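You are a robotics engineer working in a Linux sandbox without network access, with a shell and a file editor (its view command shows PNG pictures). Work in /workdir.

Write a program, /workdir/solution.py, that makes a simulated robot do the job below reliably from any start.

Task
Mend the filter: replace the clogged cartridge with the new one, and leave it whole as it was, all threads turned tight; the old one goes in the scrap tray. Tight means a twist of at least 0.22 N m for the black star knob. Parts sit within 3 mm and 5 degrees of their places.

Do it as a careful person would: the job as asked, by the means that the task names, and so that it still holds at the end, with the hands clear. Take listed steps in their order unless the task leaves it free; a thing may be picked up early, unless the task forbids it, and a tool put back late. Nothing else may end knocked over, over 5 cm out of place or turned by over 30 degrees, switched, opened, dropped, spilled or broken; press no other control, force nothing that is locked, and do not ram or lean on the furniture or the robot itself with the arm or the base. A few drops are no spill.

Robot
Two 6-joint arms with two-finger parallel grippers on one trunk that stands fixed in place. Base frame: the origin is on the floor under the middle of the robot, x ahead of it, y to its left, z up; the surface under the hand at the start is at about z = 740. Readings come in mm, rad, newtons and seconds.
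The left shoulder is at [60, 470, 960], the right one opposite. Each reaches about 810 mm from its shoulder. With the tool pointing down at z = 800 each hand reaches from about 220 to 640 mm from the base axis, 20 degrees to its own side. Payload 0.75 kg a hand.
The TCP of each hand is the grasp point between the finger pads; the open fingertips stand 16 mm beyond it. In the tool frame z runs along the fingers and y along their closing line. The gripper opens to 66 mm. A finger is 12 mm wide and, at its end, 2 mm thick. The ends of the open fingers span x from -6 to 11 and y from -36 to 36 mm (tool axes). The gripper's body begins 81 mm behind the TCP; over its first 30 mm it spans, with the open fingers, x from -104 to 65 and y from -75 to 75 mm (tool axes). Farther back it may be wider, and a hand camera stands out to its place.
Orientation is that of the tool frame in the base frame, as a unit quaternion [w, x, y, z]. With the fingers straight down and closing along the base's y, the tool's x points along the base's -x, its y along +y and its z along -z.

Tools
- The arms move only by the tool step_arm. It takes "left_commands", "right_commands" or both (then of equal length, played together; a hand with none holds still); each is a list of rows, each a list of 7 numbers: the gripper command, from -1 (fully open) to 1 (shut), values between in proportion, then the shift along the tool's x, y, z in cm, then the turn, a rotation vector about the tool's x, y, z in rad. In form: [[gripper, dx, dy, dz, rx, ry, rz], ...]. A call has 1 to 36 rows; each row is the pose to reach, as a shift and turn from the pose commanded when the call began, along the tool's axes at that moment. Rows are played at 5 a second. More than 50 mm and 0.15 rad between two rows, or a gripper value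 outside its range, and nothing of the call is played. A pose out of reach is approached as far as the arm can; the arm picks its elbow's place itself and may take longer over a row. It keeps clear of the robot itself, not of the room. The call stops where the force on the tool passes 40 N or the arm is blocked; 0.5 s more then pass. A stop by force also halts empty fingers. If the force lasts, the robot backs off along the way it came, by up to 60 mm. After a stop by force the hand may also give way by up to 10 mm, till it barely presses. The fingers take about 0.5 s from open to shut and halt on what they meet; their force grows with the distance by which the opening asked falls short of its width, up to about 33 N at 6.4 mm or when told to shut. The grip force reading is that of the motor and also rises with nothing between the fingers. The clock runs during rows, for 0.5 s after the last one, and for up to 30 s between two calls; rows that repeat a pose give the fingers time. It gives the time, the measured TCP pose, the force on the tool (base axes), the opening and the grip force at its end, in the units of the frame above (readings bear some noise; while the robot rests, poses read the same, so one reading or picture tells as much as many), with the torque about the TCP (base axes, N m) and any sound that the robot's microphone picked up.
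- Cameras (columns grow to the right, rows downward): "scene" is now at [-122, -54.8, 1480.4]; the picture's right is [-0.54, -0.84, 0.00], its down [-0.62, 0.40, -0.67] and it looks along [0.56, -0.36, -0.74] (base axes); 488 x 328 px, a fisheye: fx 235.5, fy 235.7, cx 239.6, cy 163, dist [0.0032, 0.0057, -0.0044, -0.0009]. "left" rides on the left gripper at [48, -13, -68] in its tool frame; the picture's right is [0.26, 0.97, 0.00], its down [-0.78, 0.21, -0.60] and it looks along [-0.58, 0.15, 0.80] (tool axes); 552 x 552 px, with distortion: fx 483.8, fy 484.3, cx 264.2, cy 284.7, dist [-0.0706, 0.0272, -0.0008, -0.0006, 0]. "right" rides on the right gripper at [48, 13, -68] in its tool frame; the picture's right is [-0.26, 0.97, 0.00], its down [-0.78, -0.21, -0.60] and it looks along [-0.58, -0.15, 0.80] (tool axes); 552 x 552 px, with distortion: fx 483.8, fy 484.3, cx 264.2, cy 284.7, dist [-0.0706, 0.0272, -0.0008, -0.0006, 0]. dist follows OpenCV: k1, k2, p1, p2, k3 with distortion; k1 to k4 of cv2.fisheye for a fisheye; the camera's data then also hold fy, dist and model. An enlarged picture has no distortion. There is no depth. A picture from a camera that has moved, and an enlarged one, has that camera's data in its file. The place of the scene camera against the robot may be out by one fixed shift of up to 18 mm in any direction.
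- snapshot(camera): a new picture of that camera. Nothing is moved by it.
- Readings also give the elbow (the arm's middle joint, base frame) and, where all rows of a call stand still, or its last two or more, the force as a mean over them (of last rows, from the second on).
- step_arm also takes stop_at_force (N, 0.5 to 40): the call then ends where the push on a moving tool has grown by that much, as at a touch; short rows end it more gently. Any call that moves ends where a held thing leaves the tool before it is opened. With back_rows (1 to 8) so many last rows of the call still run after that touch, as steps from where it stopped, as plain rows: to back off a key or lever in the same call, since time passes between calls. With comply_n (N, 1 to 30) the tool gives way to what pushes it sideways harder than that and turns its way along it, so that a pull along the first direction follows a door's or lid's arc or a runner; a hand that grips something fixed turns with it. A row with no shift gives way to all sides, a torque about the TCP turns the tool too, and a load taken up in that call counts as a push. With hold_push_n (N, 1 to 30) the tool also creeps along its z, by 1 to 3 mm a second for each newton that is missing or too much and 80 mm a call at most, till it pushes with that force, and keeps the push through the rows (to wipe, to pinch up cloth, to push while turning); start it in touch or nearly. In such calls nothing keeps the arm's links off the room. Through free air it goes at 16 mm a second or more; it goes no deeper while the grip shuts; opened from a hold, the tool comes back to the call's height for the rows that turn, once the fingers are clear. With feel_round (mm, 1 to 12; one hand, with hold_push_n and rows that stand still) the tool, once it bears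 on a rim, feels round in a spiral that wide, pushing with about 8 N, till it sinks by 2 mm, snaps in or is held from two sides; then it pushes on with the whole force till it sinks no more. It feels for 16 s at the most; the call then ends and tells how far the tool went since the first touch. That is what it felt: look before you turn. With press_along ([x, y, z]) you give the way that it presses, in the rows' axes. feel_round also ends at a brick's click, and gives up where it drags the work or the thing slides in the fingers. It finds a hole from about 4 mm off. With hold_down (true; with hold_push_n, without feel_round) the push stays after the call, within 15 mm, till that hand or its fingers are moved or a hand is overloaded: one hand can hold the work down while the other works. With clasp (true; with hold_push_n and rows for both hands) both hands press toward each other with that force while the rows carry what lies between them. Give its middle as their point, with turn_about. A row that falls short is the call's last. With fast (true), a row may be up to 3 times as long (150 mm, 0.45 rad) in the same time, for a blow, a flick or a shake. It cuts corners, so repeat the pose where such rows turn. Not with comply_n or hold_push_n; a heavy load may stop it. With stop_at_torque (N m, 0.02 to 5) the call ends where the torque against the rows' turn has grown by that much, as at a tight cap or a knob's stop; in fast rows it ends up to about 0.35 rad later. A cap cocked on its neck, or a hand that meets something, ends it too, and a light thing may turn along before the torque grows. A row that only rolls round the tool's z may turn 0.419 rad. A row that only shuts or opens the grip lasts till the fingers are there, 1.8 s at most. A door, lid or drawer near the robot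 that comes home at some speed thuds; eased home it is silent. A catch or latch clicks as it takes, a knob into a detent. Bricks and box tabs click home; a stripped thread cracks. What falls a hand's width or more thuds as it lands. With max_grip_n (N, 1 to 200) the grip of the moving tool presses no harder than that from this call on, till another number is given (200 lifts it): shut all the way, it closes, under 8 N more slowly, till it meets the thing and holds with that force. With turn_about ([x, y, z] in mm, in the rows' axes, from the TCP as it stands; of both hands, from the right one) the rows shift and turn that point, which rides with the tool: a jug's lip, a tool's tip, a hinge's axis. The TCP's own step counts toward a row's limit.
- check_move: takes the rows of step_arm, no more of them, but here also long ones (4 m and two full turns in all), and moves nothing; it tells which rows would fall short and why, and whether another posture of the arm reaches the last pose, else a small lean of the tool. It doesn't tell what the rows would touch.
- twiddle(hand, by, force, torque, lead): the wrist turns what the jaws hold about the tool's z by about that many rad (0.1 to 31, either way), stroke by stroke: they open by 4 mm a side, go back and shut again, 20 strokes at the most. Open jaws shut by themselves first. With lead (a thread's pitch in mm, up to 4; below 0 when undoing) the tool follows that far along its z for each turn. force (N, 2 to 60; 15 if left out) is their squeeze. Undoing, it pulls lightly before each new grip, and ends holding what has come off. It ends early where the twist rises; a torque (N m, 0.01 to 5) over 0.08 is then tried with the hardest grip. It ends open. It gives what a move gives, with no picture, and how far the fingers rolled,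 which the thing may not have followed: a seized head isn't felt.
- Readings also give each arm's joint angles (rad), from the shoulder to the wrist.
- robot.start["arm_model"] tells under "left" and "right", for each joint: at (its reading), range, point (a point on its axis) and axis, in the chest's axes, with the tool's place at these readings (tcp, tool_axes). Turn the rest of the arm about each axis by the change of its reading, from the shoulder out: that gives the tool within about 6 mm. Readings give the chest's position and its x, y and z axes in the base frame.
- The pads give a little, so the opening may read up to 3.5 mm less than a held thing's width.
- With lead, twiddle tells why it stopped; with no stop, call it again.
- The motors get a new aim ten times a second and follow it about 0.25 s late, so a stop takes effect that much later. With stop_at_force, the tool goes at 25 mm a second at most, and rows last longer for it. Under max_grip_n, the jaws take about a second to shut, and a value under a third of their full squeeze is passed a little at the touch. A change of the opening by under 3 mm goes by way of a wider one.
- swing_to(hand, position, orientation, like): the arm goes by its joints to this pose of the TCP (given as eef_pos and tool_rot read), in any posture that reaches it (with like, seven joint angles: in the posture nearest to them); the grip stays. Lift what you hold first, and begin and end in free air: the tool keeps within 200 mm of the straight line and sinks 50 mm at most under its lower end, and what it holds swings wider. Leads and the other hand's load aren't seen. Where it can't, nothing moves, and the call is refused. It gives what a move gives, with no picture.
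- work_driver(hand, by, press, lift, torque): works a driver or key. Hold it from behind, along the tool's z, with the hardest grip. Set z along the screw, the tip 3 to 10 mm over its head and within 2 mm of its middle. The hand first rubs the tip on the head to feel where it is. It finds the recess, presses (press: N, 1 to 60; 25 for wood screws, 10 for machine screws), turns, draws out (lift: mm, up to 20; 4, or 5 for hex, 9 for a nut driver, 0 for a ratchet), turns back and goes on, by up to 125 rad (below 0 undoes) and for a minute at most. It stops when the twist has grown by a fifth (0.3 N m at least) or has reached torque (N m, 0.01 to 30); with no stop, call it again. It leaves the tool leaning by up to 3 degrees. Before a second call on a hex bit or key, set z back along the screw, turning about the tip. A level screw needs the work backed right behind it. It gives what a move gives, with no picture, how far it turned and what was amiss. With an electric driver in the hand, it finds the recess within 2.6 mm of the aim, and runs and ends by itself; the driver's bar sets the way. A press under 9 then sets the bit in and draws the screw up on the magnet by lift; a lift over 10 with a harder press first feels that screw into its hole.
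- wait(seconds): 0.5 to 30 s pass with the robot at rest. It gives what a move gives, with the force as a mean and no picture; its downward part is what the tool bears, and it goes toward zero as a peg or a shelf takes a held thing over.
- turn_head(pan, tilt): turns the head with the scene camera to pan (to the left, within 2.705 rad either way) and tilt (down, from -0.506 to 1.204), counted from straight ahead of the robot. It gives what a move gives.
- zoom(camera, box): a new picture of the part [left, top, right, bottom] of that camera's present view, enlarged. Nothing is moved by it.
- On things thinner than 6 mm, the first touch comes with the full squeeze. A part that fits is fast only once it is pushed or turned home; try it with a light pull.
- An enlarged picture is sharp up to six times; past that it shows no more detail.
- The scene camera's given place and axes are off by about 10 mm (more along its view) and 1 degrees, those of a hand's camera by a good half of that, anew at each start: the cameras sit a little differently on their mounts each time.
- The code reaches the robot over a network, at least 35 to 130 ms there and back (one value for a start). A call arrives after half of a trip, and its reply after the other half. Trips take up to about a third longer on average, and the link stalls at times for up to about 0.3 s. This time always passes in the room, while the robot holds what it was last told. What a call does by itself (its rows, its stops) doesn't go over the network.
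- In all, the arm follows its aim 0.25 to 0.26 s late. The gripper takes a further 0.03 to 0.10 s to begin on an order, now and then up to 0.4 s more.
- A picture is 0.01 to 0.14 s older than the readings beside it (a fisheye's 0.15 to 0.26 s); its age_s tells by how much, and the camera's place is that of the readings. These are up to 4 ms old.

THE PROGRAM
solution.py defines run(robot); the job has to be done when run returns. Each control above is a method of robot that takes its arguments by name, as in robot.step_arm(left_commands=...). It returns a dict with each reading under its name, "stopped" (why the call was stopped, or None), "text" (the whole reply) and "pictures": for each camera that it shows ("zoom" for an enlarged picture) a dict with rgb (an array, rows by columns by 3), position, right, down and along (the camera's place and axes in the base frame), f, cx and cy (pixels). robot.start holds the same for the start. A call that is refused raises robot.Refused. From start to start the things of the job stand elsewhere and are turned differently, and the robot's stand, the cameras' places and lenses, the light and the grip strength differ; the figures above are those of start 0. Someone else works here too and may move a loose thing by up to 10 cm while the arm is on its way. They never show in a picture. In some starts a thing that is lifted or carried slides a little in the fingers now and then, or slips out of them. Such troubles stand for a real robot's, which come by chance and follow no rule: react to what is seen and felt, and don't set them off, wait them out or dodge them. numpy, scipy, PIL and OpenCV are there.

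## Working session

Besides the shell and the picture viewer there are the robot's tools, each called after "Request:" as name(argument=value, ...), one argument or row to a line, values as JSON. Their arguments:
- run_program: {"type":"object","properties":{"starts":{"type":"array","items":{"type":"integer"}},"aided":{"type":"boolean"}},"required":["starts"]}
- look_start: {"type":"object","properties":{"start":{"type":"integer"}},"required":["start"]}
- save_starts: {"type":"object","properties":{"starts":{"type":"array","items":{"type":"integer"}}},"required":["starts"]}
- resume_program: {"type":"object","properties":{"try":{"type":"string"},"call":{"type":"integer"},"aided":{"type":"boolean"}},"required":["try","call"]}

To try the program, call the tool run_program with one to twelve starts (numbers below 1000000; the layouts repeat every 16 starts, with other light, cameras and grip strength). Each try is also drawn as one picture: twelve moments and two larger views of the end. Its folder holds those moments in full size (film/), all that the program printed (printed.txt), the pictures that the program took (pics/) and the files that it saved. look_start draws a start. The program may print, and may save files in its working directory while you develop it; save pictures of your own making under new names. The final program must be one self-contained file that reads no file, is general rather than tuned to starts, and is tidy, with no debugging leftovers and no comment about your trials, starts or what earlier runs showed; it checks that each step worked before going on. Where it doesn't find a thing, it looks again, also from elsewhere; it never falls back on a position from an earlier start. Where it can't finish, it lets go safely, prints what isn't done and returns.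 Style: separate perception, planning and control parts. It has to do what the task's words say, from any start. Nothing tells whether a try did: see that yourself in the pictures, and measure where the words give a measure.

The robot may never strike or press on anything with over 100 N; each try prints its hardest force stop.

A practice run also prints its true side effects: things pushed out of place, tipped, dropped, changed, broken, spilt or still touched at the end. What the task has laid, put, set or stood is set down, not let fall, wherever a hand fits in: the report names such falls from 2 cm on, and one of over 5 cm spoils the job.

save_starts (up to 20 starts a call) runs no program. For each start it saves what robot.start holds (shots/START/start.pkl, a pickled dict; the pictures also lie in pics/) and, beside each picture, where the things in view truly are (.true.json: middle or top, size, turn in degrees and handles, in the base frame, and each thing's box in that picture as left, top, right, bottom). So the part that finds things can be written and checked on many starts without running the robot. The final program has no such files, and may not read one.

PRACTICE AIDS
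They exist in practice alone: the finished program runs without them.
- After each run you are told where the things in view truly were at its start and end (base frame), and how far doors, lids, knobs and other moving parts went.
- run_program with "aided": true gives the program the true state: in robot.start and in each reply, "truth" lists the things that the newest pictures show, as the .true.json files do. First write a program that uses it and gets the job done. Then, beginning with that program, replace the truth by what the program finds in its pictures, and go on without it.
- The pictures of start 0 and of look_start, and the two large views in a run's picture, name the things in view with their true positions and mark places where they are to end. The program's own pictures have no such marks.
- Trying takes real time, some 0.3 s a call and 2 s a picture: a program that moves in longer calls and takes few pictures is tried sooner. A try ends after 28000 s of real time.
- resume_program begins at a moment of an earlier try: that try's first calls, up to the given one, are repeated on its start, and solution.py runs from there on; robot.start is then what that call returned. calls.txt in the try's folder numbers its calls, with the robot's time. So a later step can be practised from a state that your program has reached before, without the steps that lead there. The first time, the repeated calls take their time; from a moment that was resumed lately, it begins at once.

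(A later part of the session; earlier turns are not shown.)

```bash
cd /workdir; cat src/a_geom.py src/b_shapes.py src/c_vision.py
```

```text
"""Replace the cartridge of the rinse filter and close the filter again.

Lengths are in mm, angles in rad, and poses are 4 x 4 matrices in the base frame.
"""
from contextlib import suppress
from copy import copy
from dataclasses import dataclass, replace
from functools import cached_property
from itertools import combinations

import cv2
import numpy as np
from numpy.linalg import inv, norm
from scipy.linalg import cho_factor, cho_solve
from scipy.spatial.transform import Rotation

# =====================================================================================
# Geometry
# =====================================================================================

DEG = np.pi / 180
UP = np.array([0.0, 0.0, 1.0])
TABLE = 740.0


def pose(position=(0, 0, 0), rotation=None):
    matrix = np.eye(4)
    matrix[:3, 3] = position
    if rotation is not None:
        matrix[:3, :3] = rotation
    return matrix


def turn(rotvec):
    return Rotation.from_rotvec(rotvec).as_matrix()


def rotvec_of(rotation):
    return Rotation.from_matrix(rotation).as_rotvec()


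def shift(x=0.0, y=0.0, z=0.0):
    return pose((x, y, z))


def spin(angle):
    return pose(rotation=turn(UP * angle))


def twist(vector):
    """Pose made of a shift and a rotation vector."""
    return pose(vector[:3], turn(vector[3:]))


def untwist(matrix):
    return np.r_[matrix[:3, 3], rotvec_of(matrix[:3, :3])]


def apply(matrix, points):
    return np.asarray(points) @ matrix[:3, :3].T + matrix[:3, 3]


def gap(goal, start):
    """Shift and turn, along the base's axes, that lead from start to goal."""
    return np.r_[goal[:3, 3] - start[:3, 3], rotvec_of(goal[:3, :3] @ start[:3, :3].T)]


def nudged(start, step):
    """Inverse of gap."""
    return pose(start[:3, 3] + step[:3], turn(step[3:]) @ start[:3, :3])


def between(start, goal, count):
    step = gap(goal, start)
    return [nudged(start, step * (i + 1) / count) for i in range(count)]


def skew(v):
    return np.array([[0, -v[2], v[1]], [v[2], 0, -v[0]], [-v[1], v[0], 0]])


def adjoint(matrix):
    """Carries small twists from the frame of the pose to the frame that it is given in."""
    rotation = matrix[:3, :3]
    return np.block([[rotation, skew(matrix[:3, 3]) @ rotation], [np.zeros((3, 3)), rotation]])


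def spread(*sigmas):
    """Covariance of a twist from three shifts (mm) and three turns (degrees)."""
    return np.diag((np.array(sigmas, float) * [1, 1, 1, DEG, DEG, DEG]) ** 2)


def unit(vector):
    return vector / np.maximum(norm(vector, axis=-1, keepdims=True), 1e-9)


def wrap(angle, period=2 * np.pi):
    return (angle + period / 2) % period - period / 2


def heading(angle):
    return np.array([np.cos(angle), np.sin(angle), 0.0])


def yaw_of(matrix):
    return np.arctan2(matrix[1, 0] - matrix[0, 1], matrix[0, 0] + matrix[1, 1])


def tilt_of(matrix):
    return np.arccos(np.clip(matrix[2, 2], -1, 1))


def standing(position, yaw=0.0, z=TABLE):
    """Pose of an upright thing."""
    return shift(position[0], position[1], z) @ spin(yaw)


def hand_pose(position, yaw, pitch=0.0):
    """Fingers down, the camera facing along yaw; with pitch the fingers point ahead."""
    return pose(position, turn(UP * yaw) @ turn([0, np.pi - pitch, 0]))


def facing(hand):
    """The yaw of hand_pose."""
    return np.arctan2(-hand[0, 1], hand[1, 1])


def pitch_of(hand):
    return np.arctan2(hand[:3, 2] @ heading(facing(hand)), -hand[2, 2])


# =====================================================================================
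# Perception: models of the parts
# =====================================================================================


def line(start, end, count):
    """A curve is an array of rows: a point and its tangent."""
    start, end = np.array(start, float), np.array(end, float)
    points = start + (np.arange(count)[:, None] + 0.5) / count * (end - start)
    return np.c_[points, np.tile(unit(end - start), (count, 1))]


def ring(radius, z, count, x=0.0, y=0.0):
    angle = np.arange(count) * 2 * np.pi / count
    cos, sin, one = np.cos(angle), np.sin(angle), np.ones(count)
    return np.c_[x + radius * cos, y + radius * sin, z * one, -sin, cos, 0 * one]


def star(middle, depth, z, count):
    """A five-lobed outline whose radius swings by depth about middle."""
    angle = np.arange(count) * 2 * np.pi / count
    radius, slope = middle + depth * np.cos(5 * angle), -5 * depth * np.sin(5 * angle)
    outward, onward = ring(1, 0, count)[:, :3], ring(1, 0, count)[:, 3:]
    return np.c_[outward * radius[:, None] + UP * z, unit(outward * slope[:, None] + onward * radius[:, None])]


def frame(half_x, half_y, z, rounding=0.0):
    """The straight sides of a rectangle."""
    corners = np.array([(-half_x, -half_y, z), (half_x, -half_y, z), (half_x, half_y, z), (-half_x, half_y, z)])
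    return np.vstack([line(a + rounding * unit(b - a), b - rounding * unit(b - a), int(norm(b - a) / 5))
                      for a, b in zip(corners, np.roll(corners, -1, 0))])


class Shape:
    """The edges that a thing shows, and the boxes and upright drums that hide what lies behind it.

    A box is (low corner, high corner); a drum is (x, y, radius, bottom, top, number of points
    on each of its side outlines). With wire, the curves are not edges but bright wires that thick.
    """

    def __init__(self, curves=(), boxes=(), drums=(), wire=0.0):
        self.wire = wire
        self.curves = np.vstack([np.zeros((0, 6)), *curves])
        self.boxes = np.reshape(boxes, (-1, 2, 3)).astype(float)
        self.drums = np.reshape(drums, (-1, 6)).astype(float)

    def __add__(self, other):
        return Shape([self.curves, other.curves], np.r_[self.boxes, other.boxes], np.r_[self.drums, other.drums],
                     self.wire)

    def at(self, x=0.0, y=0.0, z=0.0):
        return Shape([self.curves + [x, y, z, 0, 0, 0]], self.boxes + [x, y, z], self.drums + [x, y, 0, z, z, 0])

    def outline(self, eye):
        curves = [self.curves]
        for x, y, radius, bottom, top, count in self.drums[self.drums[:, 5] > 0]:
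            towards = np.arctan2(eye[1] - y, eye[0] - x)
            aside = np.arccos(min(radius / max(np.hypot(eye[0] - x, eye[1] - y), 1e-6), 1.0))
            for side in (-1, 1):
                foot = [x, y, 0] + radius * heading(towards + side * aside)
                curves.append(line(*[foot + UP * (bottom + 1), foot + UP * (top - 1)][::side], int(count)))
        return np.vstack(curves)

    @cached_property
    def hulls(self):
        """For each solid, points whose convex hull it is."""
        corners = np.mgrid[:2, :2, :2].reshape(3, -1).T
        return ([low + corners * (high - low) for low, high in self.boxes]
                + [np.r_[ring(radius, bottom, 16, x, y), ring(radius, top, 16, x, y)][:, :3]
                   for x, y, radius, bottom, top, _ in self.drums])

    @cached_property
    def corners(self):
        return np.vstack(self.hulls)

    def distance(self, points):
        """How far each point lies outside the solids."""
        beyond = [np.maximum(low - points, points - high) for low, high in self.boxes]
        beyond += [np.stack([norm(points[..., :2] - (x, y), axis=-1) - radius, bottom - points[..., 2],
                             points[..., 2] - top], -1) for x, y, radius, bottom, top, _ in self.drums]
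        return np.min([norm(np.maximum(b, 0), axis=-1) + np.minimum(b.max(-1), 0) for b in beyond], 0)

    def hides(self, points, eye, slack=0.4):
        rays = points - eye
        rays[np.abs(rays) < 1e-9] = 1e-9
        spans = []
        for low, high in self.boxes:
            a, b = (low + slack - eye) / rays, (high - slack - eye) / rays
            spans.append((np.minimum(a, b).max(1), np.maximum(a, b).min(1)))
        for x, y, radius, bottom, top, _ in self.drums:
            offset = eye[:2] - (x, y)
            square, middle = (rays[:, :2] ** 2).sum(1), -rays[:, :2] @ offset
            half = np.sqrt(np.maximum(middle ** 2 - square * (offset @ offset - (radius - slack) ** 2), 0))
            a, b = (bottom + slack - eye[2]) / rays[:, 2], (top - slack - eye[2]) / rays[:, 2]
            spans.append((np.maximum((middle - half) / square, np.minimum(a, b)),
                          np.minimum((middle + half) / square, np.maximum(a, b))))
        hidden = np.zeros(len(points), bool)
        for enter, leave in spans:
            hidden |= (enter < leave) & (enter < 1) & (leave > 0)
        return hidden


# Each thing's frame lies in the middle of its foot, and its long side runs along its y.
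STUD_Y = 58.0
HOUSING = Shape(
    [frame(54.6, 84.9, 7.2), frame(54.6, 84.9, 0.0), frame(39.2, 73.0, 69.8), frame(39.2, 73.0, 59.8),
     *(ring(5.3, 8.1, 8, x, y) for x in (-46.1, 46.1) for y in (-76.2, 76.2)),
     ring(31.2, 70.0, 30), *(ring(3.0, 96.0, 8, 0, y) for y in (-STUD_Y, STUD_Y))],
    [((-54.6, -84.9, 0), (54.6, 84.9, 7.2)), ((-39.2, -73, 59.8), (39.2, 73, 69.8)), ((-14, -78, 26), (14, 78, 54))],
    [(0, 0, 37.1, 8, 59, 6), *((0, y, 3.8, 71, 95, 4) for y in (-STUD_Y, STUD_Y))])
HOOD = Shape(
    [frame(35.3, 70.3, 8.0), ring(31.5, 8.0, 30), ring(10.0, 86.0, 20),
     *(ring(4.5, 8.0, 10, 0, y) for y in (-STUD_Y, STUD_Y))],
    [((-35.3, -70.3, 0), (35.3, 70.3, 8))],
    [(0, 0, 31.5, 9, 57, 10), (0, 0, 22.0, 56, 64, 0), (0, 0, 11.8, 66, 85, 5)])
KNOB = Shape([ring(9.2, 23.2, 24), ring(4.1, 23.2, 12)], (), [(0, 0, 20.0, 9, 23, 0), (0, 0, 9.0, 0, 9, 0)])
SPRING = Shape([ring(9.8, 20.8, 48), ring(9.8, 1.2, 64)], (), [(0, 0, 10.0, 0, 21, 0)], wire=2.0)
PLATE = Shape([ring(19.0, 12.0, 36), ring(19.0, 8.0, 36), ring(6.4, 28.0, 14)], (),
              [(0, 0, 19.0, 8, 12, 0), (0, 0, 7.5, 12, 27, 4), (0, 0, 7.5, 0, 8, 0)])
CARTRIDGE = Shape([ring(24.7, 84.7, 48), ring(25.0, 81.0, 30), ring(9.9, 85.0, 20), ring(25.0, 0.3, 40)], (),
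                  [(0, 0, 24.9, 0.2, 4, 0), (0, 0, 23.6, 4, 81, 14), (0, 0, 24.9, 80.9, 84.8, 0)])
TRAY = Shape((), [((-55, -75, 0), (55, 75, 4)), ((-55, -75, 0), (-52, 75, 30)), ((52, -75, 0), (55, 75, 30)),
                  ((-55, -75, 0), (55, -72, 30)), ((-55, 72, 0), (55, 75, 30))])
# The edges that tell how a part lies when it may have fallen over.
WHOLE_HOOD = HOOD + Shape([frame(35.3, 70.3, 0.0), ring(28.5, 0.0, 30),
                           *(ring(4.5, 0.0, 10, 0, y) for y in (-STUD_Y, STUD_Y))])
WHOLE_KNOB = Shape(
    [KNOB.curves, ring(9.2, 0.0, 24), ring(4.5, 0.0, 12), ring(9.1, 8.9, 24), star(18.0, 1.5, 20.0, 45),
     star(17.0, 1.5, 9.3, 45)], (),
    [(0, 0, 9.1, 0, 9, 3), (0, 0, 15.3, 9, 23, 0), *((x, y, 6.0, 9.3, 20, 2) for x, y in ring(13.6, 0, 5)[:, :2])])
WHOLE_SPRING = Shape([ring(9.8, z, 24) for z in np.linspace(1.2, 20.8, 5)], (), [(0, 0, 9.7, 1.5, 20.5, 0)], wire=2.0)
WHOLE_PLATE = PLATE + Shape([ring(7.0, 0.0, 14)], (), [(0, 0, 7.5, 0, 8, 2)])
WHOLE_CARTRIDGE = CARTRIDGE + Shape([ring(25.0, 4.0, 30), ring(9.9, 0.0, 20)])
KNOB_TIGHT = 78.0
CLOSED_FILTER = HOUSING + HOOD.at(z=70) + KNOB.at(0, STUD_Y, KNOB_TIGHT) + KNOB.at(0, -STUD_Y, KNOB_TIGHT)
TRAY_FLOOR = 4.0
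# The leaflet's frame lies in the middle of its front foot; it leans back along x.
LEAFLET = Shape((), [((0.36 * z, -225, 0), (193 - 0.36 * z, 225, z + 27)) for z in range(0, 265, 27)])
ROBOT_PLATE = Shape((), [((-100, -600, TABLE), (195, 600, 828))])


@dataclass(eq=False)
class Thing:
    """Something on the table; doubt tells how well its place is known."""
    name: str
    shape: Shape
    pose: np.ndarray = None
    doubt: float = 0.0


@dataclass(eq=False)
class Part(Thing):
    """A part of the filter. Heights count from the part's foot, except entry and seat."""
    radius: float = 0.0      # of its footprint
    height: float = 0.0
    grip: float = 0.0        # height of the grasp point
    width: float = 0.0       # the opening while it is held
    opening: float = 0.0     # the opening with which it is approached
    weight: float = 0.0
    entry: float = 0.0       # height over the table at which its foot meets the guide on the way in
    seat: float = 0.0        # height over the table at which its foot then comes to rest
    play: float = 0.0        # how far off the middle the guide still catches it
    aside: float = 0.0       # its place along the filter
    is_round: bool = True
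    whole: Shape = None      # its edges from all sides
    spins: tuple = (0,)      # turns about its axis, in degrees, in which those differ
    tint: str = ""           # the colour by which it is known
    tinted: tuple = ()       # the drums that have this colour
    rests: tuple = ()        # ranges of tilt, in degrees, in which it can be let go on the table
    reversible: bool = False
    waists: tuple = ()       # (height, width) at which it can be taken when it has fallen

    def middle(self):
        return apply(self.pose, UP * self.height / 2)

    def size(self):
        return np.hypot(2 * self.radius, self.height)


def filter_parts():
    cartridge = dict(radius=25, height=85, grip=78, width=48, opening=66, weight=1, entry=56, seat=16, play=3.5,
                     whole=WHOLE_CARTRIDGE, tinted=[(0, 0, 23.6, 4, 81, 0)], reversible=True,
                     rests=((0, 12), (85, 95)), waists=((68, 47),))
    knob = dict(radius=20, height=23, grip=25, width=36.5, opening=50, weight=0.3, entry=96, seat=85.5, play=2.2,
                whole=WHOLE_KNOB, spins=range(0, 72, 18), tint="brass", rests=((0, 15), (35, 55), (80, 103), (170, 180)),
                tinted=[(0, 0, 9.0, 0, 9, 0), (0, 0, 9.2, 23, 23.2, 0)], waists=((13.5, 36.5),))
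    return {
        "old": Part("clogged cartridge", CARTRIDGE, tint="brown", **cartridge),
        "new": Part("new cartridge", CARTRIDGE, tint="pale", **cartridge),
        "plate": Part("pressure plate", PLATE, radius=19, height=28, grip=32, width=13.5, opening=32, weight=0.1,
                      entry=101, seat=93, play=3.2, whole=WHOLE_PLATE, tint="blue", tinted=PLATE.drums,
                      rests=((0, 15), (30, 52), (115, 138), (170, 180)), waists=((10, 37), (21, 13.5))),
        "spring": Part("spring", SPRING, radius=12, height=22, grip=22.5, width=21.4, opening=38, weight=0.1,
                       entry=121, seat=105, play=2.5, whole=WHOLE_SPRING, tint="coils",
                       tinted=[(0, 0, 11, 0, 22, 0)], reversible=True, rests=((0, 18), (80, 100)),
                       waists=((11, 21.4),)),
        "hood": Part("hood", HOOD, radius=79, height=86, grip=84, width=23.2, opening=42, weight=3,
                     entry=96, seat=70, play=1.5, is_round=False, whole=WHOLE_HOOD, spins=range(0, 180, 15),
                     rests=((0, 35), (120, 135)), waists=((77, 23.2),)),
        "left knob": Part("left knob", KNOB, aside=STUD_Y, **knob),
        "right knob": Part("right knob", KNOB, aside=-STUD_Y, **knob),
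    }


def finger_outline(width):
    """Edges of both fingers in the tool frame, as the hand's camera sees them."""
    curves = []
    for side in (-1, 1):
        corners = np.array([(13.8, 13.45, -10), (8.7, 1.86, 16), (8.7, 0, 16), (-1.1, -0.1, 16), (-17.9, 4.6, -30)])
< truncated lines 341-371 >
...self._blurred = None, None, {}

    def shrunk(self, factor):
        small = copy(self)
        small.tones = cv2.resize(cv2.GaussianBlur(self.tones, (0, 0), 0.7 / factor - 0.6), None, fx=factor, fy=factor)
        small.size = np.array(small.tones.shape[1::-1])
        small.focal, small.centre = self.focal * factor, (self.centre + 0.5) * factor - 0.5
        small.covered = cv2.resize(self.covered.astype(np.uint8), tuple(small.size)) > 0
        small._nearness, small._grain, small._blurred = None, None, {}
        return small

    def project(self, points):
        """Pixels of points that are given in the camera's frame."""
        k = self.lens
        if self.fisheye:
            angle = np.arctan2(norm(points[..., :2], axis=-1), points[..., 2])[..., None]
            flat = unit(points[..., :2]) * angle * np.polyval([*k[::-1], 1], angle ** 2)
        else:
            flat = np.clip(points[..., :2] / np.maximum(points[..., 2:], 1e-3), -20, 20)
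            r2 = np.minimum((flat ** 2).sum(-1, keepdims=True), 1.5)
            skewed = np.array([k[3], k[2]])
            flat = flat * (1 + k[0] * r2 + k[1] * r2 ** 2 + 2 * (flat @ skewed)[..., None]) + r2 * skewed
        return flat * self.focal + self.centre

    def pixels_of(self, points):
        return self.project(apply(inv(self.camera), points))

    def rays(self, pixels):
        """Directions, in the base frame, in which the pixels look."""
        matrix = np.array([[self.focal[0], 0, self.centre[0]], [0, self.focal[1], self.centre[1]], [0, 0, 1]])
        undistort = cv2.fisheye.undistortPoints if self.fisheye else cv2.undistortPoints
        flat = undistort(np.array(pixels, float).reshape(-1, 1, 2), matrix, self.lens)[:, 0]
        return unit(np.c_[flat, np.ones(len(flat))]) @ self.camera[:3, :3].T

    def on_level(self, pixels, z):
        """Where the rays of the pixels meet the level z."""
        rays = self.rays(pixels)
        return self.camera[:3, 3] + rays * ((z - self.camera[2, 3]) / rays[:, 2])[:, None]

    def shows(self, pixels, border=4):
        inside = ((pixels > border) & (pixels < self.size - 1 - border)).all(-1)
        column, row = np.moveaxis(np.clip(pixels, 0, self.size - 1).astype(int), -1, 0)
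        return inside & ~self.covered[row, column]

    def sample(self, pixels, image=None):
        return cv2.remap(self.tones if image is None else image, pixels.astype(np.float32), None,
                         cv2.INTER_LINEAR, borderMode=cv2.BORDER_REPLICATE)

    def cover_fingers(self, mount, width):
        mask = np.zeros(self.rgb.shape[:2], np.uint8)
        for side in (-1, 1):
            hull = apply(inv(mount), finger_hull(width, side))
            hull = hull[hull[:, 2] > 3]
            flat = hull[:, :2] / hull[:, 2:] * self.focal + self.centre
            cv2.fillConvexPoly(mask, cv2.convexHull(flat.astype(np.int32)), 1)
        self.covered = cv2.dilate(mask, np.ones((13, 13), np.uint8)) > 0

    def paint(self, mask, hull, value=1):
        """Fill the pixels that the convex hull of these points takes up."""
        points = apply(inv(self.camera), hull)
        if points[:, 2].max() > 20:
            points[:, 2] = np.maximum(points[:, 2], 20)
            cv2.fillConvexPoly(mask, cv2.convexHull(self.project(points).round().astype(np.int32)), value)

    def silhouettes(self, things, margin):
        """The pixels that the things take up, with a margin in mm."""
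        mask = np.zeros(self.covered.shape, np.uint8)
        for thing in things:
            for hull in thing.shape.hulls:
                self.paint(mask, apply(thing.pose, hull + margin * np.sign(hull - hull.mean(0)) * 0.8))
        return mask > 0

    def trace(self, curves, placed):
        """Pixels and normals of curves whose frame has the pose `placed` in the camera's frame."""
        pixels = self.project(apply(placed, curves[:, :3]))
        along = unit(self.project(apply(placed, curves[:, :3] + 0.1 * curves[:, 3:])) - pixels)
        return pixels, np.c_[along[:, 1], -along[:, 0]]

    def seek_edges(self, pixels, normals, reach, rising=False):
        """Offset along each normal to the likeliest edge, and whether there is one."""
        steps = np.arange(-reach - 1, reach + 1.01, 0.5)
        spots = pixels[:, None] + normals[:, None] * steps[:, None]
        along = (normals[:, ::-1] * [-1, 1])[:, None]
        profile = sum(self.sample(spots + along * aside) for aside in (-1.5, 0, 1.5)) / 3
        slope = profile[:, 2:] - profile[:, :-2]
        strength = norm(slope, axis=2)
        if rising:
            strength *= slope.sum(2) > 0
        before, here, after = strength[:, :-2], strength[:, 1:-1], strength[:, 2:]
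        steps = steps[2:-2]
        merit = np.minimum(here, 0.06) ** 0.7 * (1 + here) * np.exp(-(steps / reach) ** 2)
        merit *= (here >= before) & (here > after)
        best = np.arange(len(pixels)), merit.argmax(1)
        bend = np.minimum(before[best] - 2 * here[best] + after[best], -1e-9)
        offsets = steps[best[1]] + 0.25 * np.clip((before[best] - after[best]) / bend, -1, 1)
        return offsets, (merit[best] > 0) & (here[best] > 0.012)

    def seek_wire(self, pixels, normals, reach, width):
        """Offset along each normal to the middle of a bright line that wide, and whether there is one."""
        steps = np.arange(-reach, reach + 0.01, 0.25)
        spots = pixels[:, None] + normals[:, None] * steps[:, None]
        strength = self.ridge(spots, normals[:, None], width)
        best = (strength * np.exp(-0.5 * (steps / reach) ** 2)).argmax(1)
        return steps[best], strength[np.arange(len(pixels)), best] > 0.02

    def ridge(self, pixels, normals, width):
        """How much brighter the picture is at the pixels than on both sides of a line that wide."""
        blur = max(round(width / 2.5) / 2, 0.5)
        if blur not in self._blurred:
            self._blurred[blur] = cv2.GaussianBlur(self.tones.mean(2), (0, 0), blur)
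        left, middle, right = (self.sample(pixels + side * width * normals, self._blurred[blur])
                               for side in (-0.6, 0, 0.6))
        return middle - 0.7 * np.maximum(left, right) - 0.3 * np.minimum(left, right)

    def nearness(self):
        """For twelve directions, how near each pixel is to an edge; clutter counts for less."""
        if self._nearness is None:
            dx, dy = (cv2.Sobel(self.tones, cv2.CV_32F, *order) * 500 for order in ((1, 0), (0, 1)))
            channel = (dx ** 2 + dy ** 2).argmax(2)[..., None]
            dx, dy = (np.take_along_axis(d, channel, 2)[..., 0] for d in (dx, dy))
            edges = cv2.Canny(dx.astype(np.int16), dy.astype(np.int16), 35, 60, L2gradient=True) > 0
            edges &= ~self.covered
            direction = np.arctan2(dy, dx)
            maps = []
            for angle in np.arange(12) * np.pi / 12:
                apart = ~(edges & (np.abs(np.cos(direction - angle)) > 0.97))
                distance = np.minimum(cv2.distanceTransform(apart.astype(np.uint8), cv2.DIST_L2, 3), 30)
                near = np.exp(-distance ** 2 / 18)
                maps.append(np.pad(near - 0.6 * cv2.blur(near, (41, 41)), 1))
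            self._nearness = np.array(maps)
        return self._nearness

    def match(self, pixels, normals, shifts):
        """How well the outline lies on edges at each of the shifts."""
        direction = np.round(np.arctan2(normals[:, 1], normals[:, 0]) * 12 / np.pi).astype(int) % 12
        spots = np.clip(np.round(pixels + shifts[:, None]).astype(int) + 1, 0, self.size + 1)
        return self.nearness()[direction, spots[..., 1], spots[..., 0]].mean(1)

    def stripes(self, pixels, normals, shifts):
        """How well the outline runs along stripes at each of the shifts."""
        if self._grain is None:
            dx, dy = (cv2.Sobel(self.tones.mean(2), cv2.CV_32F, *order) for order in ((1, 0), (0, 1)))
            grain = cv2.GaussianBlur(np.dstack([dx * dx - dy * dy, 2 * dx * dy, dx * dx + dy * dy]), (0, 0), 2.0)
            self._grain = grain[..., :2] / (grain[..., 2:] + 0.006) * ~self.covered[..., None]
        doubled = np.c_[normals[:, 0] ** 2 - normals[:, 1] ** 2, 2 * normals.prod(1)]
        return (self.sample(pixels + shifts[:, None], self._grain) * doubled).sum(2).mean(1)


class Fit:
    """A shape's pose in the camera's frame, with what speaks for it."""

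    def __init__(self, placed, share=0.0, count=0, information=None, surprise=0.0):
        self.placed = placed
        self.share = share
        self.count = count
        self.information = np.zeros((6, 6)) if information is None else information
        self.surprise = surprise

    def merit(self):
        return self.share * min(self.count / 30, 1) - 0.004 * self.surprise


def visible_edges(picture, shape, placed, others):
    """Edges of the shape that the picture should show; others are (shape, pose in the camera's frame)."""
    eye = inv(placed)[:3, 3]
    curves = shape.outline(eye)
    pixels, normals = picture.trace(curves, placed)
    seen = picture.shows(pixels) & ~shape.hides(curves[:, :3], eye)
    for other, where in others:
        seen &= ~other.hides(apply(inv(where) @ placed, curves[:, :3]), inv(where)[:3, 3], slack=-0.8)
    return curves[seen], pixels[seen], normals[seen]


def pixel_rates(picture, curves, placed):
    """Change of each pixel with each part of a twist of the shape: (points, 2, 6)."""
    pixels = picture.project(apply(placed, curves[:, :3]))
    return np.stack([(picture.project(apply(placed @ twist(step), curves[:, :3])) - pixels) / step.sum()
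                     for step in np.diag([0.01] * 3 + [1e-4] * 3)], axis=2)


def wire_width(picture, shape, placed):
    return shape.wire * picture.focal[0] / apply(placed, shape.curves[:, :3].mean(0))[2]


def refine(picture, shape, placed, expected, doubt, others=(), reaches=(8, 6, 4, 3, 2)):
    """Draw the shape onto the nearest edges; doubt is the covariance of its expected pose."""
    prior = inv(doubt)
    fit = Fit(placed)
    for reach in reaches:
        curves, pixels, normals = visible_edges(picture, shape, placed, others)
        if len(curves) < 8:
            return Fit(placed)
        if shape.wire:
            offsets, found = picture.seek_wire(pixels, normals, reach, wire_width(picture, shape, placed))
        else:
            offsets, found = picture.seek_edges(pixels, normals, reach)
        rates = np.einsum("nij,ni->nj", pixel_rates(picture, curves, placed), normals)
        away = untwist(inv(expected) @ placed)
        step = np.zeros(6)
        for scale in np.maximum([reach / 2, reach / 4, 0, 0], 0.6):
            weights = found / (1 + ((offsets - rates @ step) / scale) ** 2)
            information = rates.T @ (weights[:, None] * rates)
            step = np.linalg.solve(information + prior, rates.T @ (weights * offsets) - prior @ away)
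        placed = placed @ twist(step)
        share = np.mean(found & (np.abs(offsets - rates @ step) < 0.9 + 0.3 * shape.wire))
        fit = Fit(placed, share, len(curves), information, (away + step) @ prior @ (away + step))
    return fit


def search(picture, shape, expected, doubt, others=(), tries=4):
    """Find the shape within about three sigmas of its expected pose."""
    curves, pixels, normals = visible_edges(picture, shape, expected, others)
    if len(curves) < 8:
        return Fit(expected)
    # The twists that shift the outline in the picture are tried on a grid, the others at random.
    rates = pixel_rates(picture, curves, expected)
    mean_rate = rates.mean(0)
    wander = mean_rate @ doubt @ mean_rate.T + 1e-3 * np.eye(2)
    gain = doubt @ mean_rate.T @ inv(wander)
    rest = doubt - gain @ mean_rate @ doubt
    half = np.minimum(3.3 * np.sqrt(np.diag(wander)), 180) // 3 * 3
    shifts = np.mgrid[-half[0]:half[0] + 1:3, -half[1]:half[1] + 1:3].reshape(2, -1).T
    unlikely = 0.004 * np.einsum("ni,ij,nj->n", shifts, inv(wander), shifts)
    blur = np.sqrt(np.einsum("nij,jk,nik->n", rates, rest, rates).mean())
    draws = np.random.default_rng(0).multivariate_normal(np.zeros(6), rest, int(min(blur ** 2 / 2, 40)),
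                                                         check_valid="ignore")
    candidates = []
    for draw in [np.zeros(6), *draws]:
        pixels, normals = picture.trace(curves[::1 + len(curves) // 200], expected @ twist(draw))
        if shape.wire:
            ridge = picture.ridge(pixels + shifts[:, None], normals, wire_width(picture, shape, expected))
            scores = np.clip(ridge / 0.15, -1, 1).mean(1)
        else:
            scores = picture.match(pixels, normals, shifts)
        best = (scores - unlikely).argmax()
        candidates.append((scores[best] - unlikely[best], draw + gain @ shifts[best]))
    candidates.sort(key=lambda candidate: -candidate[0])
    starts = [expected] + [expected @ twist(step) for _, step in candidates[:tries]]
    return max((refine(picture, shape, start, expected, doubt, others) for start in starts), key=Fit.merit)


def find_mount(views, nominal):
    """The hand camera's pose in the tool frame, from (picture, opening) views of the dark fingers."""
    grid = np.mgrid[-13:13.1:1, -13:13.1:1, -24:24.1:3].reshape(3, -1).T
    contrast = np.zeros(len(grid))
    for picture, width in views:
        curves = finger_outline(width)[::3]
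        _, normals = picture.trace(curves, inv(nominal))
        pixels = picture.project(apply(inv(nominal), curves[:, :3]) - grid[:, None])
        rise = (picture.sample(pixels - 4 * normals) - picture.sample(pixels + 4 * normals)).mean(2)
        contrast += np.clip(rise, -0.12, 0.12).mean(1)
    expected = inv(nominal)
    placed = inv(nominal @ pose(grid[contrast.argmax()]))
    prior = inv(adjoint(nominal) @ spread(4, 4, 8, 0.4, 0.4, 0.4) @ adjoint(nominal).T)
    share = 0.0
    for reach in (12, 8, 5, 3, 2):
        rates, offsets = [], []
        total = 0
        for picture, width in views:
            curves = finger_outline(width)
            pixels, normals = picture.trace(curves, placed)
            offset, found = picture.seek_edges(pixels, -normals, reach, rising=True)
            shown = picture.shows(pixels)
            rates.append(np.einsum("nij,ni->nj", pixel_rates(picture, curves, placed), -normals)[found & shown])
            offsets.append(offset[found & shown])
            total += shown.sum()
        rates, offsets = np.vstack(rates), np.concatenate(offsets)
        away = untwist(inv(expected) @ placed)
        step = np.zeros(6)
        for scale in np.maximum([reach / 2, reach / 4, 0, 0], 0.5):
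            weights = 4 / (1 + ((offsets - rates @ step) / scale) ** 2)
            step = np.linalg.solve(rates.T @ (weights[:, None] * rates) + prior,
                                   rates.T @ (weights * offsets) - prior @ away)
        placed = placed @ twist(step)
        share = np.sum(np.abs(offsets - rates @ step) < 1) / total
    return inv(placed), share
```

```bash
cd /workdir; sed -n 205,221p src/b_shapes.py; sed -n 1,25p src/c_vision.py; cat src/d_finding.py
```

```text
def finger_outline(width):
    """Edges of both fingers in the tool frame, as the hand's camera sees them."""
    curves = []
    for side in (-1, 1):
        corners = np.array([(13.8, 13.45, -10), (8.7, 1.86, 16), (8.7, 0, 16), (-1.1, -0.1, 16), (-17.9, 4.6, -30)])
        a, b, c, d, e = (corners + [0, width / 2, 0]) * [1, side, 1]
        curves += [line(*ends[::side], count) for ends, count in (((a, b), 20), ((c, d), 8), ((d, e), 25))]
    return np.vstack(curves)


def finger_hull(width, side):
    """Points whose convex hull holds one finger."""
    corners = np.array([(8.7, 0, 16), (8.7, 1.9, 16), (-1.1, 0, 16), (-1.1, 1.9, 16), (19, 25, -35), (19, 45, -40),
                        (19, 3, -35), (-21.5, 5.5, -40), (-21.5, 40, -40)])
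    return (corners + [0, width / 2, 0]) * [1, side, 1]


# =====================================================================================
# Perception: pictures, and fitting models to them
# =====================================================================================


class Picture:
    """One camera picture with its lens; camera is the camera's pose as well as it is known."""

    def __init__(self, data):
        self.rgb = data["rgb"]
        self.size = np.array(self.rgb.shape[1::-1])
        self.focal = np.array([data["f"], data.get("fy", data["f"])], float)
        self.centre = np.array([data["cx"], data["cy"]], float)
        self.lens = np.array(data.get("dist", np.zeros(5)), float)
        self.fisheye = data.get("model") == "fisheye"
        self.camera = pose(data["position"], turn(rotvec_of(np.c_[data["right"], data["down"], data["along"]])))
        self.tones = cv2.GaussianBlur(np.sqrt(self.rgb.astype(np.float32) / 255 + 0.004), (0, 0), 0.8)
        self.covered = np.zeros(self.rgb.shape[:2], bool)
        self._nearness, self._grain, self._blurred = None, None, {}

    def shrunk(self, factor):
        small = copy(self)
        small.tones = cv2.resize(cv2.GaussianBlur(self.tones, (0, 0), 0.7 / factor - 0.6), None, fx=factor, fy=factor)
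        small.size = np.array(small.tones.shape[1::-1])

# =====================================================================================
# Perception: finding things on the table
# =====================================================================================

WORK_AREA = np.array([(150, -560, TABLE), (720, -560, TABLE), (720, 560, TABLE), (150, 560, TABLE)])


def colours(picture):
    """Brightness, and how much greener than red and than blue each pixel is."""
    red, green, blue = np.moveaxis(cv2.GaussianBlur(picture.tones, (0, 0), 0.8), 2, 0)
    total = red + green + blue
    return total, (green - red) / total, (green - blue) / total


def table_mask(picture):
    """The pixels that show the bare green table, and its brightness."""
    total, over_red, over_blue = colours(picture)
    greenish = (over_red > 0.03) & (np.abs(over_blue) < 0.03) & (total > 0.9)
    if greenish.sum() < 500:
        return np.zeros_like(greenish), np.median(total)
    light, red, blue = (np.median(channel[greenish]) for channel in (total, over_red, over_blue))
    alike = np.hypot((over_red / red - 1) / 0.4, (over_blue - blue) / 0.016) < 1
    return alike & (total > 0.6 * light) & (total < 1.25 * light), light


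def work_area(picture):
    return picture.silhouettes([Thing("table", Shape((), [WORK_AREA[[0, 2]]]), np.eye(4))], 0)


def blobs(mask, least):
    """The pixels of each patch of the mask, the largest patch first."""
    count, labels, stats, _ = cv2.connectedComponentsWithStats(mask.astype(np.uint8), connectivity=4)
    order = sorted(range(1, count), key=lambda label: -stats[label, cv2.CC_STAT_AREA])
    return [np.argwhere(labels == label)[:, ::-1].astype(float) for label in order
            if stats[label, cv2.CC_STAT_AREA] >= least]


def cleaned(mask, gaps=3):
    """The mask with its gaps closed and its specks removed."""
    closed = cv2.morphologyEx(mask.astype(np.uint8), cv2.MORPH_CLOSE, np.ones((gaps, gaps), np.uint8))
    return cv2.morphologyEx(closed, cv2.MORPH_OPEN, np.ones((3, 3), np.uint8)) > 0


def sight(picture, shape, where, doubt, others=(), tries=4):
    """Fit the shape near a pose in the base frame; gives its pose there and the fit."""
    view = inv(picture.camera)
    fit = search(picture, shape, view @ where, doubt, [(thing.shape, view @ thing.pose) for thing in others], tries)
    return picture.camera @ fit.placed, fit


def find_filter(picture):
    """The closed filter's pose as the picture gives it, starting from the brass middles of its knobs."""
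    _, over_red, over_blue = colours(picture)
    brass = (over_blue > 0.035) & (over_red > -0.08) & (over_red < 0.02) & work_area(picture)
    spots = [picture.on_level(blob.mean(0), TABLE + KNOB_TIGHT + 23)[0] for blob in blobs(brass, 4)[:12]]
    sightings = []
    for a, b in combinations(spots, 2):
        if abs(norm(a - b) - 2 * STUD_Y) < 14:
            guess = standing((a + b) / 2, wrap(np.arctan2(*(a - b)[1::-1]) - np.pi / 2, np.pi))
            sightings.append(sight(picture, CLOSED_FILTER, guess, spread(10, 6, 10, 1, 1, 3)))
    where, fit = max(sightings, key=lambda sighting: sighting[1].merit(), default=(None, Fit(None)))
    return where if fit.merit() > 0.45 else None


def find_tray(picture):
    _, over_red, _ = colours(picture)
    for blob in blobs(cleaned(over_red < -0.06) & work_area(picture), 300)[:2]:
        middle, sides, angle = cv2.minAreaRect(picture.on_level(blob, TABLE + 20)[:, :2].astype(np.float32))
        if 120 < max(sides) < 200:
            yaw = wrap((angle + 90 * (sides[0] > sides[1])) * DEG, np.pi)
            return standing(middle, yaw)
    return None


def has_left(picture, tray):
    """Whether bare table shows where the tray should be, or the tray shows elsewhere."""
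    block = Thing(tray.name, Shape((), [(tray.shape.corners.min(0), tray.shape.corners.max(0))]), tray.pose)
    core, itself, rim, near = (picture.silhouettes([block], margin) for margin in (-14, 0, 14, 60))
    red = cleaned(colours(picture)[1] < -0.06) & near & ~rim
    return (table_mask(picture)[0] & core).sum() + sum(map(len, blobs(red, 50))) > 0.03 * itself.sum()


def find_leaflet(picture, others):
    """The leaflet's pose, from the line in which its paper meets the table."""
    table, light = table_mask(picture)
    paper = ~table & (colours(picture)[0] > 0.9 * light) & work_area(picture) & ~picture.silhouettes(others, 10)
    for blob in blobs(cleaned(paper, 7), 300)[:1]:
        lowest = np.array([(column, blob[blob[:, 0] == column, 1].max()) for column in np.unique(blob[:, 0])])
        foot = picture.on_level(lowest, TABLE)
        normals = np.array([heading(yaw * DEG) for yaw in range(-45, 46)])
        levels = normals @ foot.T
        support = (np.abs(levels[:, :, None] - levels[:, None]) < 4).sum(2)
        best, point = np.unravel_index(support.argmax(), support.shape)
        line_pose = standing(foot[point], np.arctan2(normals[best, 1], normals[best, 0]))
        behind, along, _ = apply(inv(line_pose), picture.on_level(blob, TABLE)).T
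        along = along[np.abs(behind) < 70]
        if np.ptp(along) > 200:
            return line_pose @ shift(y=(along.min() + along.max()) / 2)
    return None


def tint_mask(picture, part, scale):
    """The pixels that have the part's own colour; scale is about how many pixels make a mm."""
    total, over_red, over_blue = colours(picture)
    table, light = table_mask(picture)
    if part.tint == "coils":
        disc = cv2.getStructuringElement(cv2.MORPH_ELLIPSE, (int(2 * scale) * 2 + 1,) * 2)
        high, low = (cv2.morphologyEx(total, kind, disc) for kind in (cv2.MORPH_CLOSE, cv2.MORPH_OPEN))
        busy = cv2.dilate((high - low > 0.055 * light).astype(np.uint8), np.ones((3, 3), np.uint8))
        cv2.drawContours(busy, [hole for hole in cv2.findContours(busy, cv2.RETR_LIST, cv2.CHAIN_APPROX_NONE)[0]
                                if cv2.contourArea(hole) < (20 * scale) ** 2], -1, 1, cv2.FILLED)
        return cv2.erode(cv2.morphologyEx(busy, cv2.MORPH_OPEN, disc, iterations=2), np.ones((3, 3), np.uint8)) > 0
    return {"brass": (over_blue > 0.06) & (over_red > -0.08),
            "blue": (over_blue < -0.06) & (total > 0.45 * light),
            "brown": (over_blue > 0.02) & (over_red < -0.02) & (total < 0.62 * light),
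            "pale": ~table & (over_blue > -0.02) & (over_red > -0.01) & (total > 0.45 * light),
            "": np.zeros_like(table)}[part.tint]


def clues(picture, part, bench):
    """Places of patches that may be the part, the likeliest first."""
    eye = picture.camera[:3, 3]
    known = picture.silhouettes(bench.things(part), 5)
    usable = work_area(picture) & ~picture.covered
    strange = cleaned(~table_mask(picture)[0] & ~known & usable)
    tinted = cleaned(tint_mask(picture, part, picture.focal[0] / (1.15 * (eye[2] - TABLE))) & usable)
    tinted &= ~picture.silhouettes([other for other in bench.parts.values() if other in bench.things(part)], 2)
    usual = 2 * min(part.radius, part.height / 1.5) * part.height
    found = []
    for blob in blobs(strange, 12)[:12] + blobs(tinted, 6)[:12]:
        column, row = blob.astype(int).T
        ray = eye + picture.rays(blob.mean(0)) * np.arange(40, 1400, 2)[:, None]
        place = ray[np.argmax(np.minimum(bench.room(ray, part), ray[:, 2] - TABLE) < 0.4 * part.height)]
        size = len(blob) * (norm(place - eye) / picture.focal[0]) ** 2 / usual
        if 0.03 < size < 4 and TABLE < place[2] < TABLE + 135:
            doubts = abs(np.log(size)) + 1.5 * known[row, column].mean() - min(10 * tinted[row, column].mean(), 1.5)
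            found.append((doubts + (place[2] - TABLE) / 60, place))
    places = []
    for _, place in sorted(found, key=lambda entry: entry[0]):
        if all(norm(place - other) > part.size() / 2 for other in places):
            places.append(place)
    return places


def attitudes(part):
    """Turns about the part's middle that cover the ways in which it can lie."""
    tilts = np.linspace(0, np.pi, 3 if part.whole.wire else 15)
    for tilt in tilts[:len(tilts) // 2 + 1] if part.reversible else tilts:
        for way in np.linspace(0, 2 * np.pi, int(26 * np.sin(tilt)) + 1, endpoint=False):
            for angle in part.spins:
                yield pose(rotation=turn(heading(way) * tilt)) @ spin(angle * DEG) @ shift(z=-part.height / 2)


class Scrutiny:
    """Tells how a part lies near a place in a picture, whichever way up it is."""

    def __init__(self, picture, part, place, bench):
        self.picture, self.part, self.place, self.bench = picture, part, place, bench
        self.view = inv(picture.camera)
        scale = picture.focal[0] / norm(place - picture.camera[:3, 3])
        self.small = picture.shrunk(min(80 / (scale * part.size()), 1))
        self.others = [(thing.shape, self.view @ thing.pose) for thing in bench.things(part)]
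        self.tinted, self.table = tint_mask(picture, part, scale), table_mask(picture)[0]
        self.known = picture.silhouettes(bench.things(part), 3)

    def coarse(self, placed, reach):
        """The best shift of the outline within so many pixels of the small picture: its score and the new pose."""
        small, shape = self.small, self.part.whole
        curves = visible_edges(small, shape, placed, ())[0]
        if len(curves) < 20:
            return 0.0, placed
        shifts = np.mgrid[-12:13, -12:13].reshape(2, -1).T * reach / 12
        pixels, normals = small.trace(curves[::1 + len(curves) // 100], placed)
        scores = (small.stripes if shape.wire else small.match)(pixels, normals, shifts)
        step = shifts[scores.argmax()] * apply(placed, UP * self.part.height / 2)[2] / small.focal
        return scores.max() * min(len(curves) / 80, 1) ** 0.3, shift(*step) @ placed

    def colour_agreement(self, where):
        """How well the part at this pose covers the pixels that have its colour, and those that are not table."""
        picture, part = self.picture, self.part
        level = apply(inv(where), picture.camera[:3, 3])[2]
        solids = [(hull, 1) for hull in part.whole.hulls] + [(hull, 2) for hull in Shape(drums=part.tinted).hulls]
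        painted = np.zeros(self.table.shape, np.uint8)
        for hull, value in sorted(solids, key=lambda solid: -round(abs(solid[0][:, 2].mean() - level), 2)):
            picture.paint(painted, apply(where, hull), value)
        painted[picture.covered] = 0
        body = painted > 0
        around = picture.silhouettes([Thing(part.name, part.whole, where)], 6) & ~picture.covered
        # The grey caps of a cartridge may look as pale as its paper.
        pairs = [(painted == 2, self.tinted & ((painted != 1) | (part.tint != "pale")))] if part.tint else []
        if not part.whole.wire:
            around &= ~self.known
            pairs.append((body, ~self.table))
        slack = 0.05 * body.sum() + 1
        agreement = np.prod([((due & seen).sum() + slack) / ((due | seen & around).sum() + slack) for due, seen in pairs])
        if part.tint in ("pale", "") and norm(gap(where, self.bench.seat_of(part))[:3]) > 6:
            # Pale and grey pixels prove little in front of other things.
            agreement *= min(0.3 + 2 * (body & ~self.known).sum() / (body.sum() + 1), 1)
        return agreement

    def rate(self, where, sigma):
        """Fit the part to within about sigma (mm) of a pose; gives the merit and the new pose."""
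        picture, part, placed = self.picture, self.part, self.view @ where
        if part.whole.wire:
            score, placed = self.coarse(placed, 3 * sigma)
            merit = min(1.5 * score, 1)
        else:
            to_middle = adjoint(shift(z=part.height / 2))
            doubt = to_middle @ spread(*[sigma] * 3, *[2 * sigma] * 3) @ to_middle.T
            start = refine(self.small, part.whole, placed, placed, doubt, self.others, (4, 3, 2)).placed
            fit = refine(picture, part.whole, start, placed, doubt, self.others, (5, 3, 2, 2))
            merit, placed = fit.merit(), fit.placed
        where = picture.camera @ placed
        shown = len(visible_edges(picture, part.whole, placed, self.others)[0])
        afloat = max(abs(self.bench.gap_under(part, where)) - 5, 0)
        return merit * min(shown / 60, 1) * self.colour_agreement(where) ** 0.7 / (1 + (afloat / 10) ** 2), where

    def follow(self, where):
        """Like rate, for a pose that may be some way off in the picture."""
        shifted = self.picture.camera @ self.coarse(self.view @ where, 24)[1]
        return best_first([self.rate(where, 3), self.rate(shifted, 3)])[0]

    def candidates(self):
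        """A few (merit, pose) that differ from each other, the best first."""
        part, eye = self.part, self.picture.camera[:3, 3]
        body, ray, ground = part.whole.corners, self.place - eye, self.bench.ground(self.place, part)
        coarse = []
        for attitude in attitudes(part):
            middle = eye + ray * (ground - apply(attitude, body)[:, 2].min() - eye[2]) / ray[2]
            coarse.append(self.coarse(self.view @ pose(middle) @ attitude, 36))
        starts = [self.picture.camera @ placed for _, placed in best_first(coarse)[:30]]
        if norm((self.bench.seat_of(part)[:3, 3] - self.place)[:2]) < part.size():
            starts += [self.bench.seat_of(part) @ spin(angle * DEG) for angle in part.spins]
        kept = []
        for merit, where in best_first(self.rate(start, 4) for start in starts):
            if all(where[:3, 2] @ other[:3, 2] < 0.95 or norm(gap(where, other)[:3]) > 8 for _, other in kept):
                kept.append((merit, where))
        return kept[:4]


def best_first(rated):
    return sorted(rated, key=lambda entry: -entry[0])


def agree_on(scrutinies, candidates):
    """The candidate that all pictures bear out best: its mean merit, and its pose as the last picture has it."""
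    ratings = [[scrutiny.rate(where, 2.5) for scrutiny in scrutinies] for _, where in candidates]
    return best_first((np.mean([merit for merit, _ in rating]), rating[-1][1]) for rating in ratings)[0]
```

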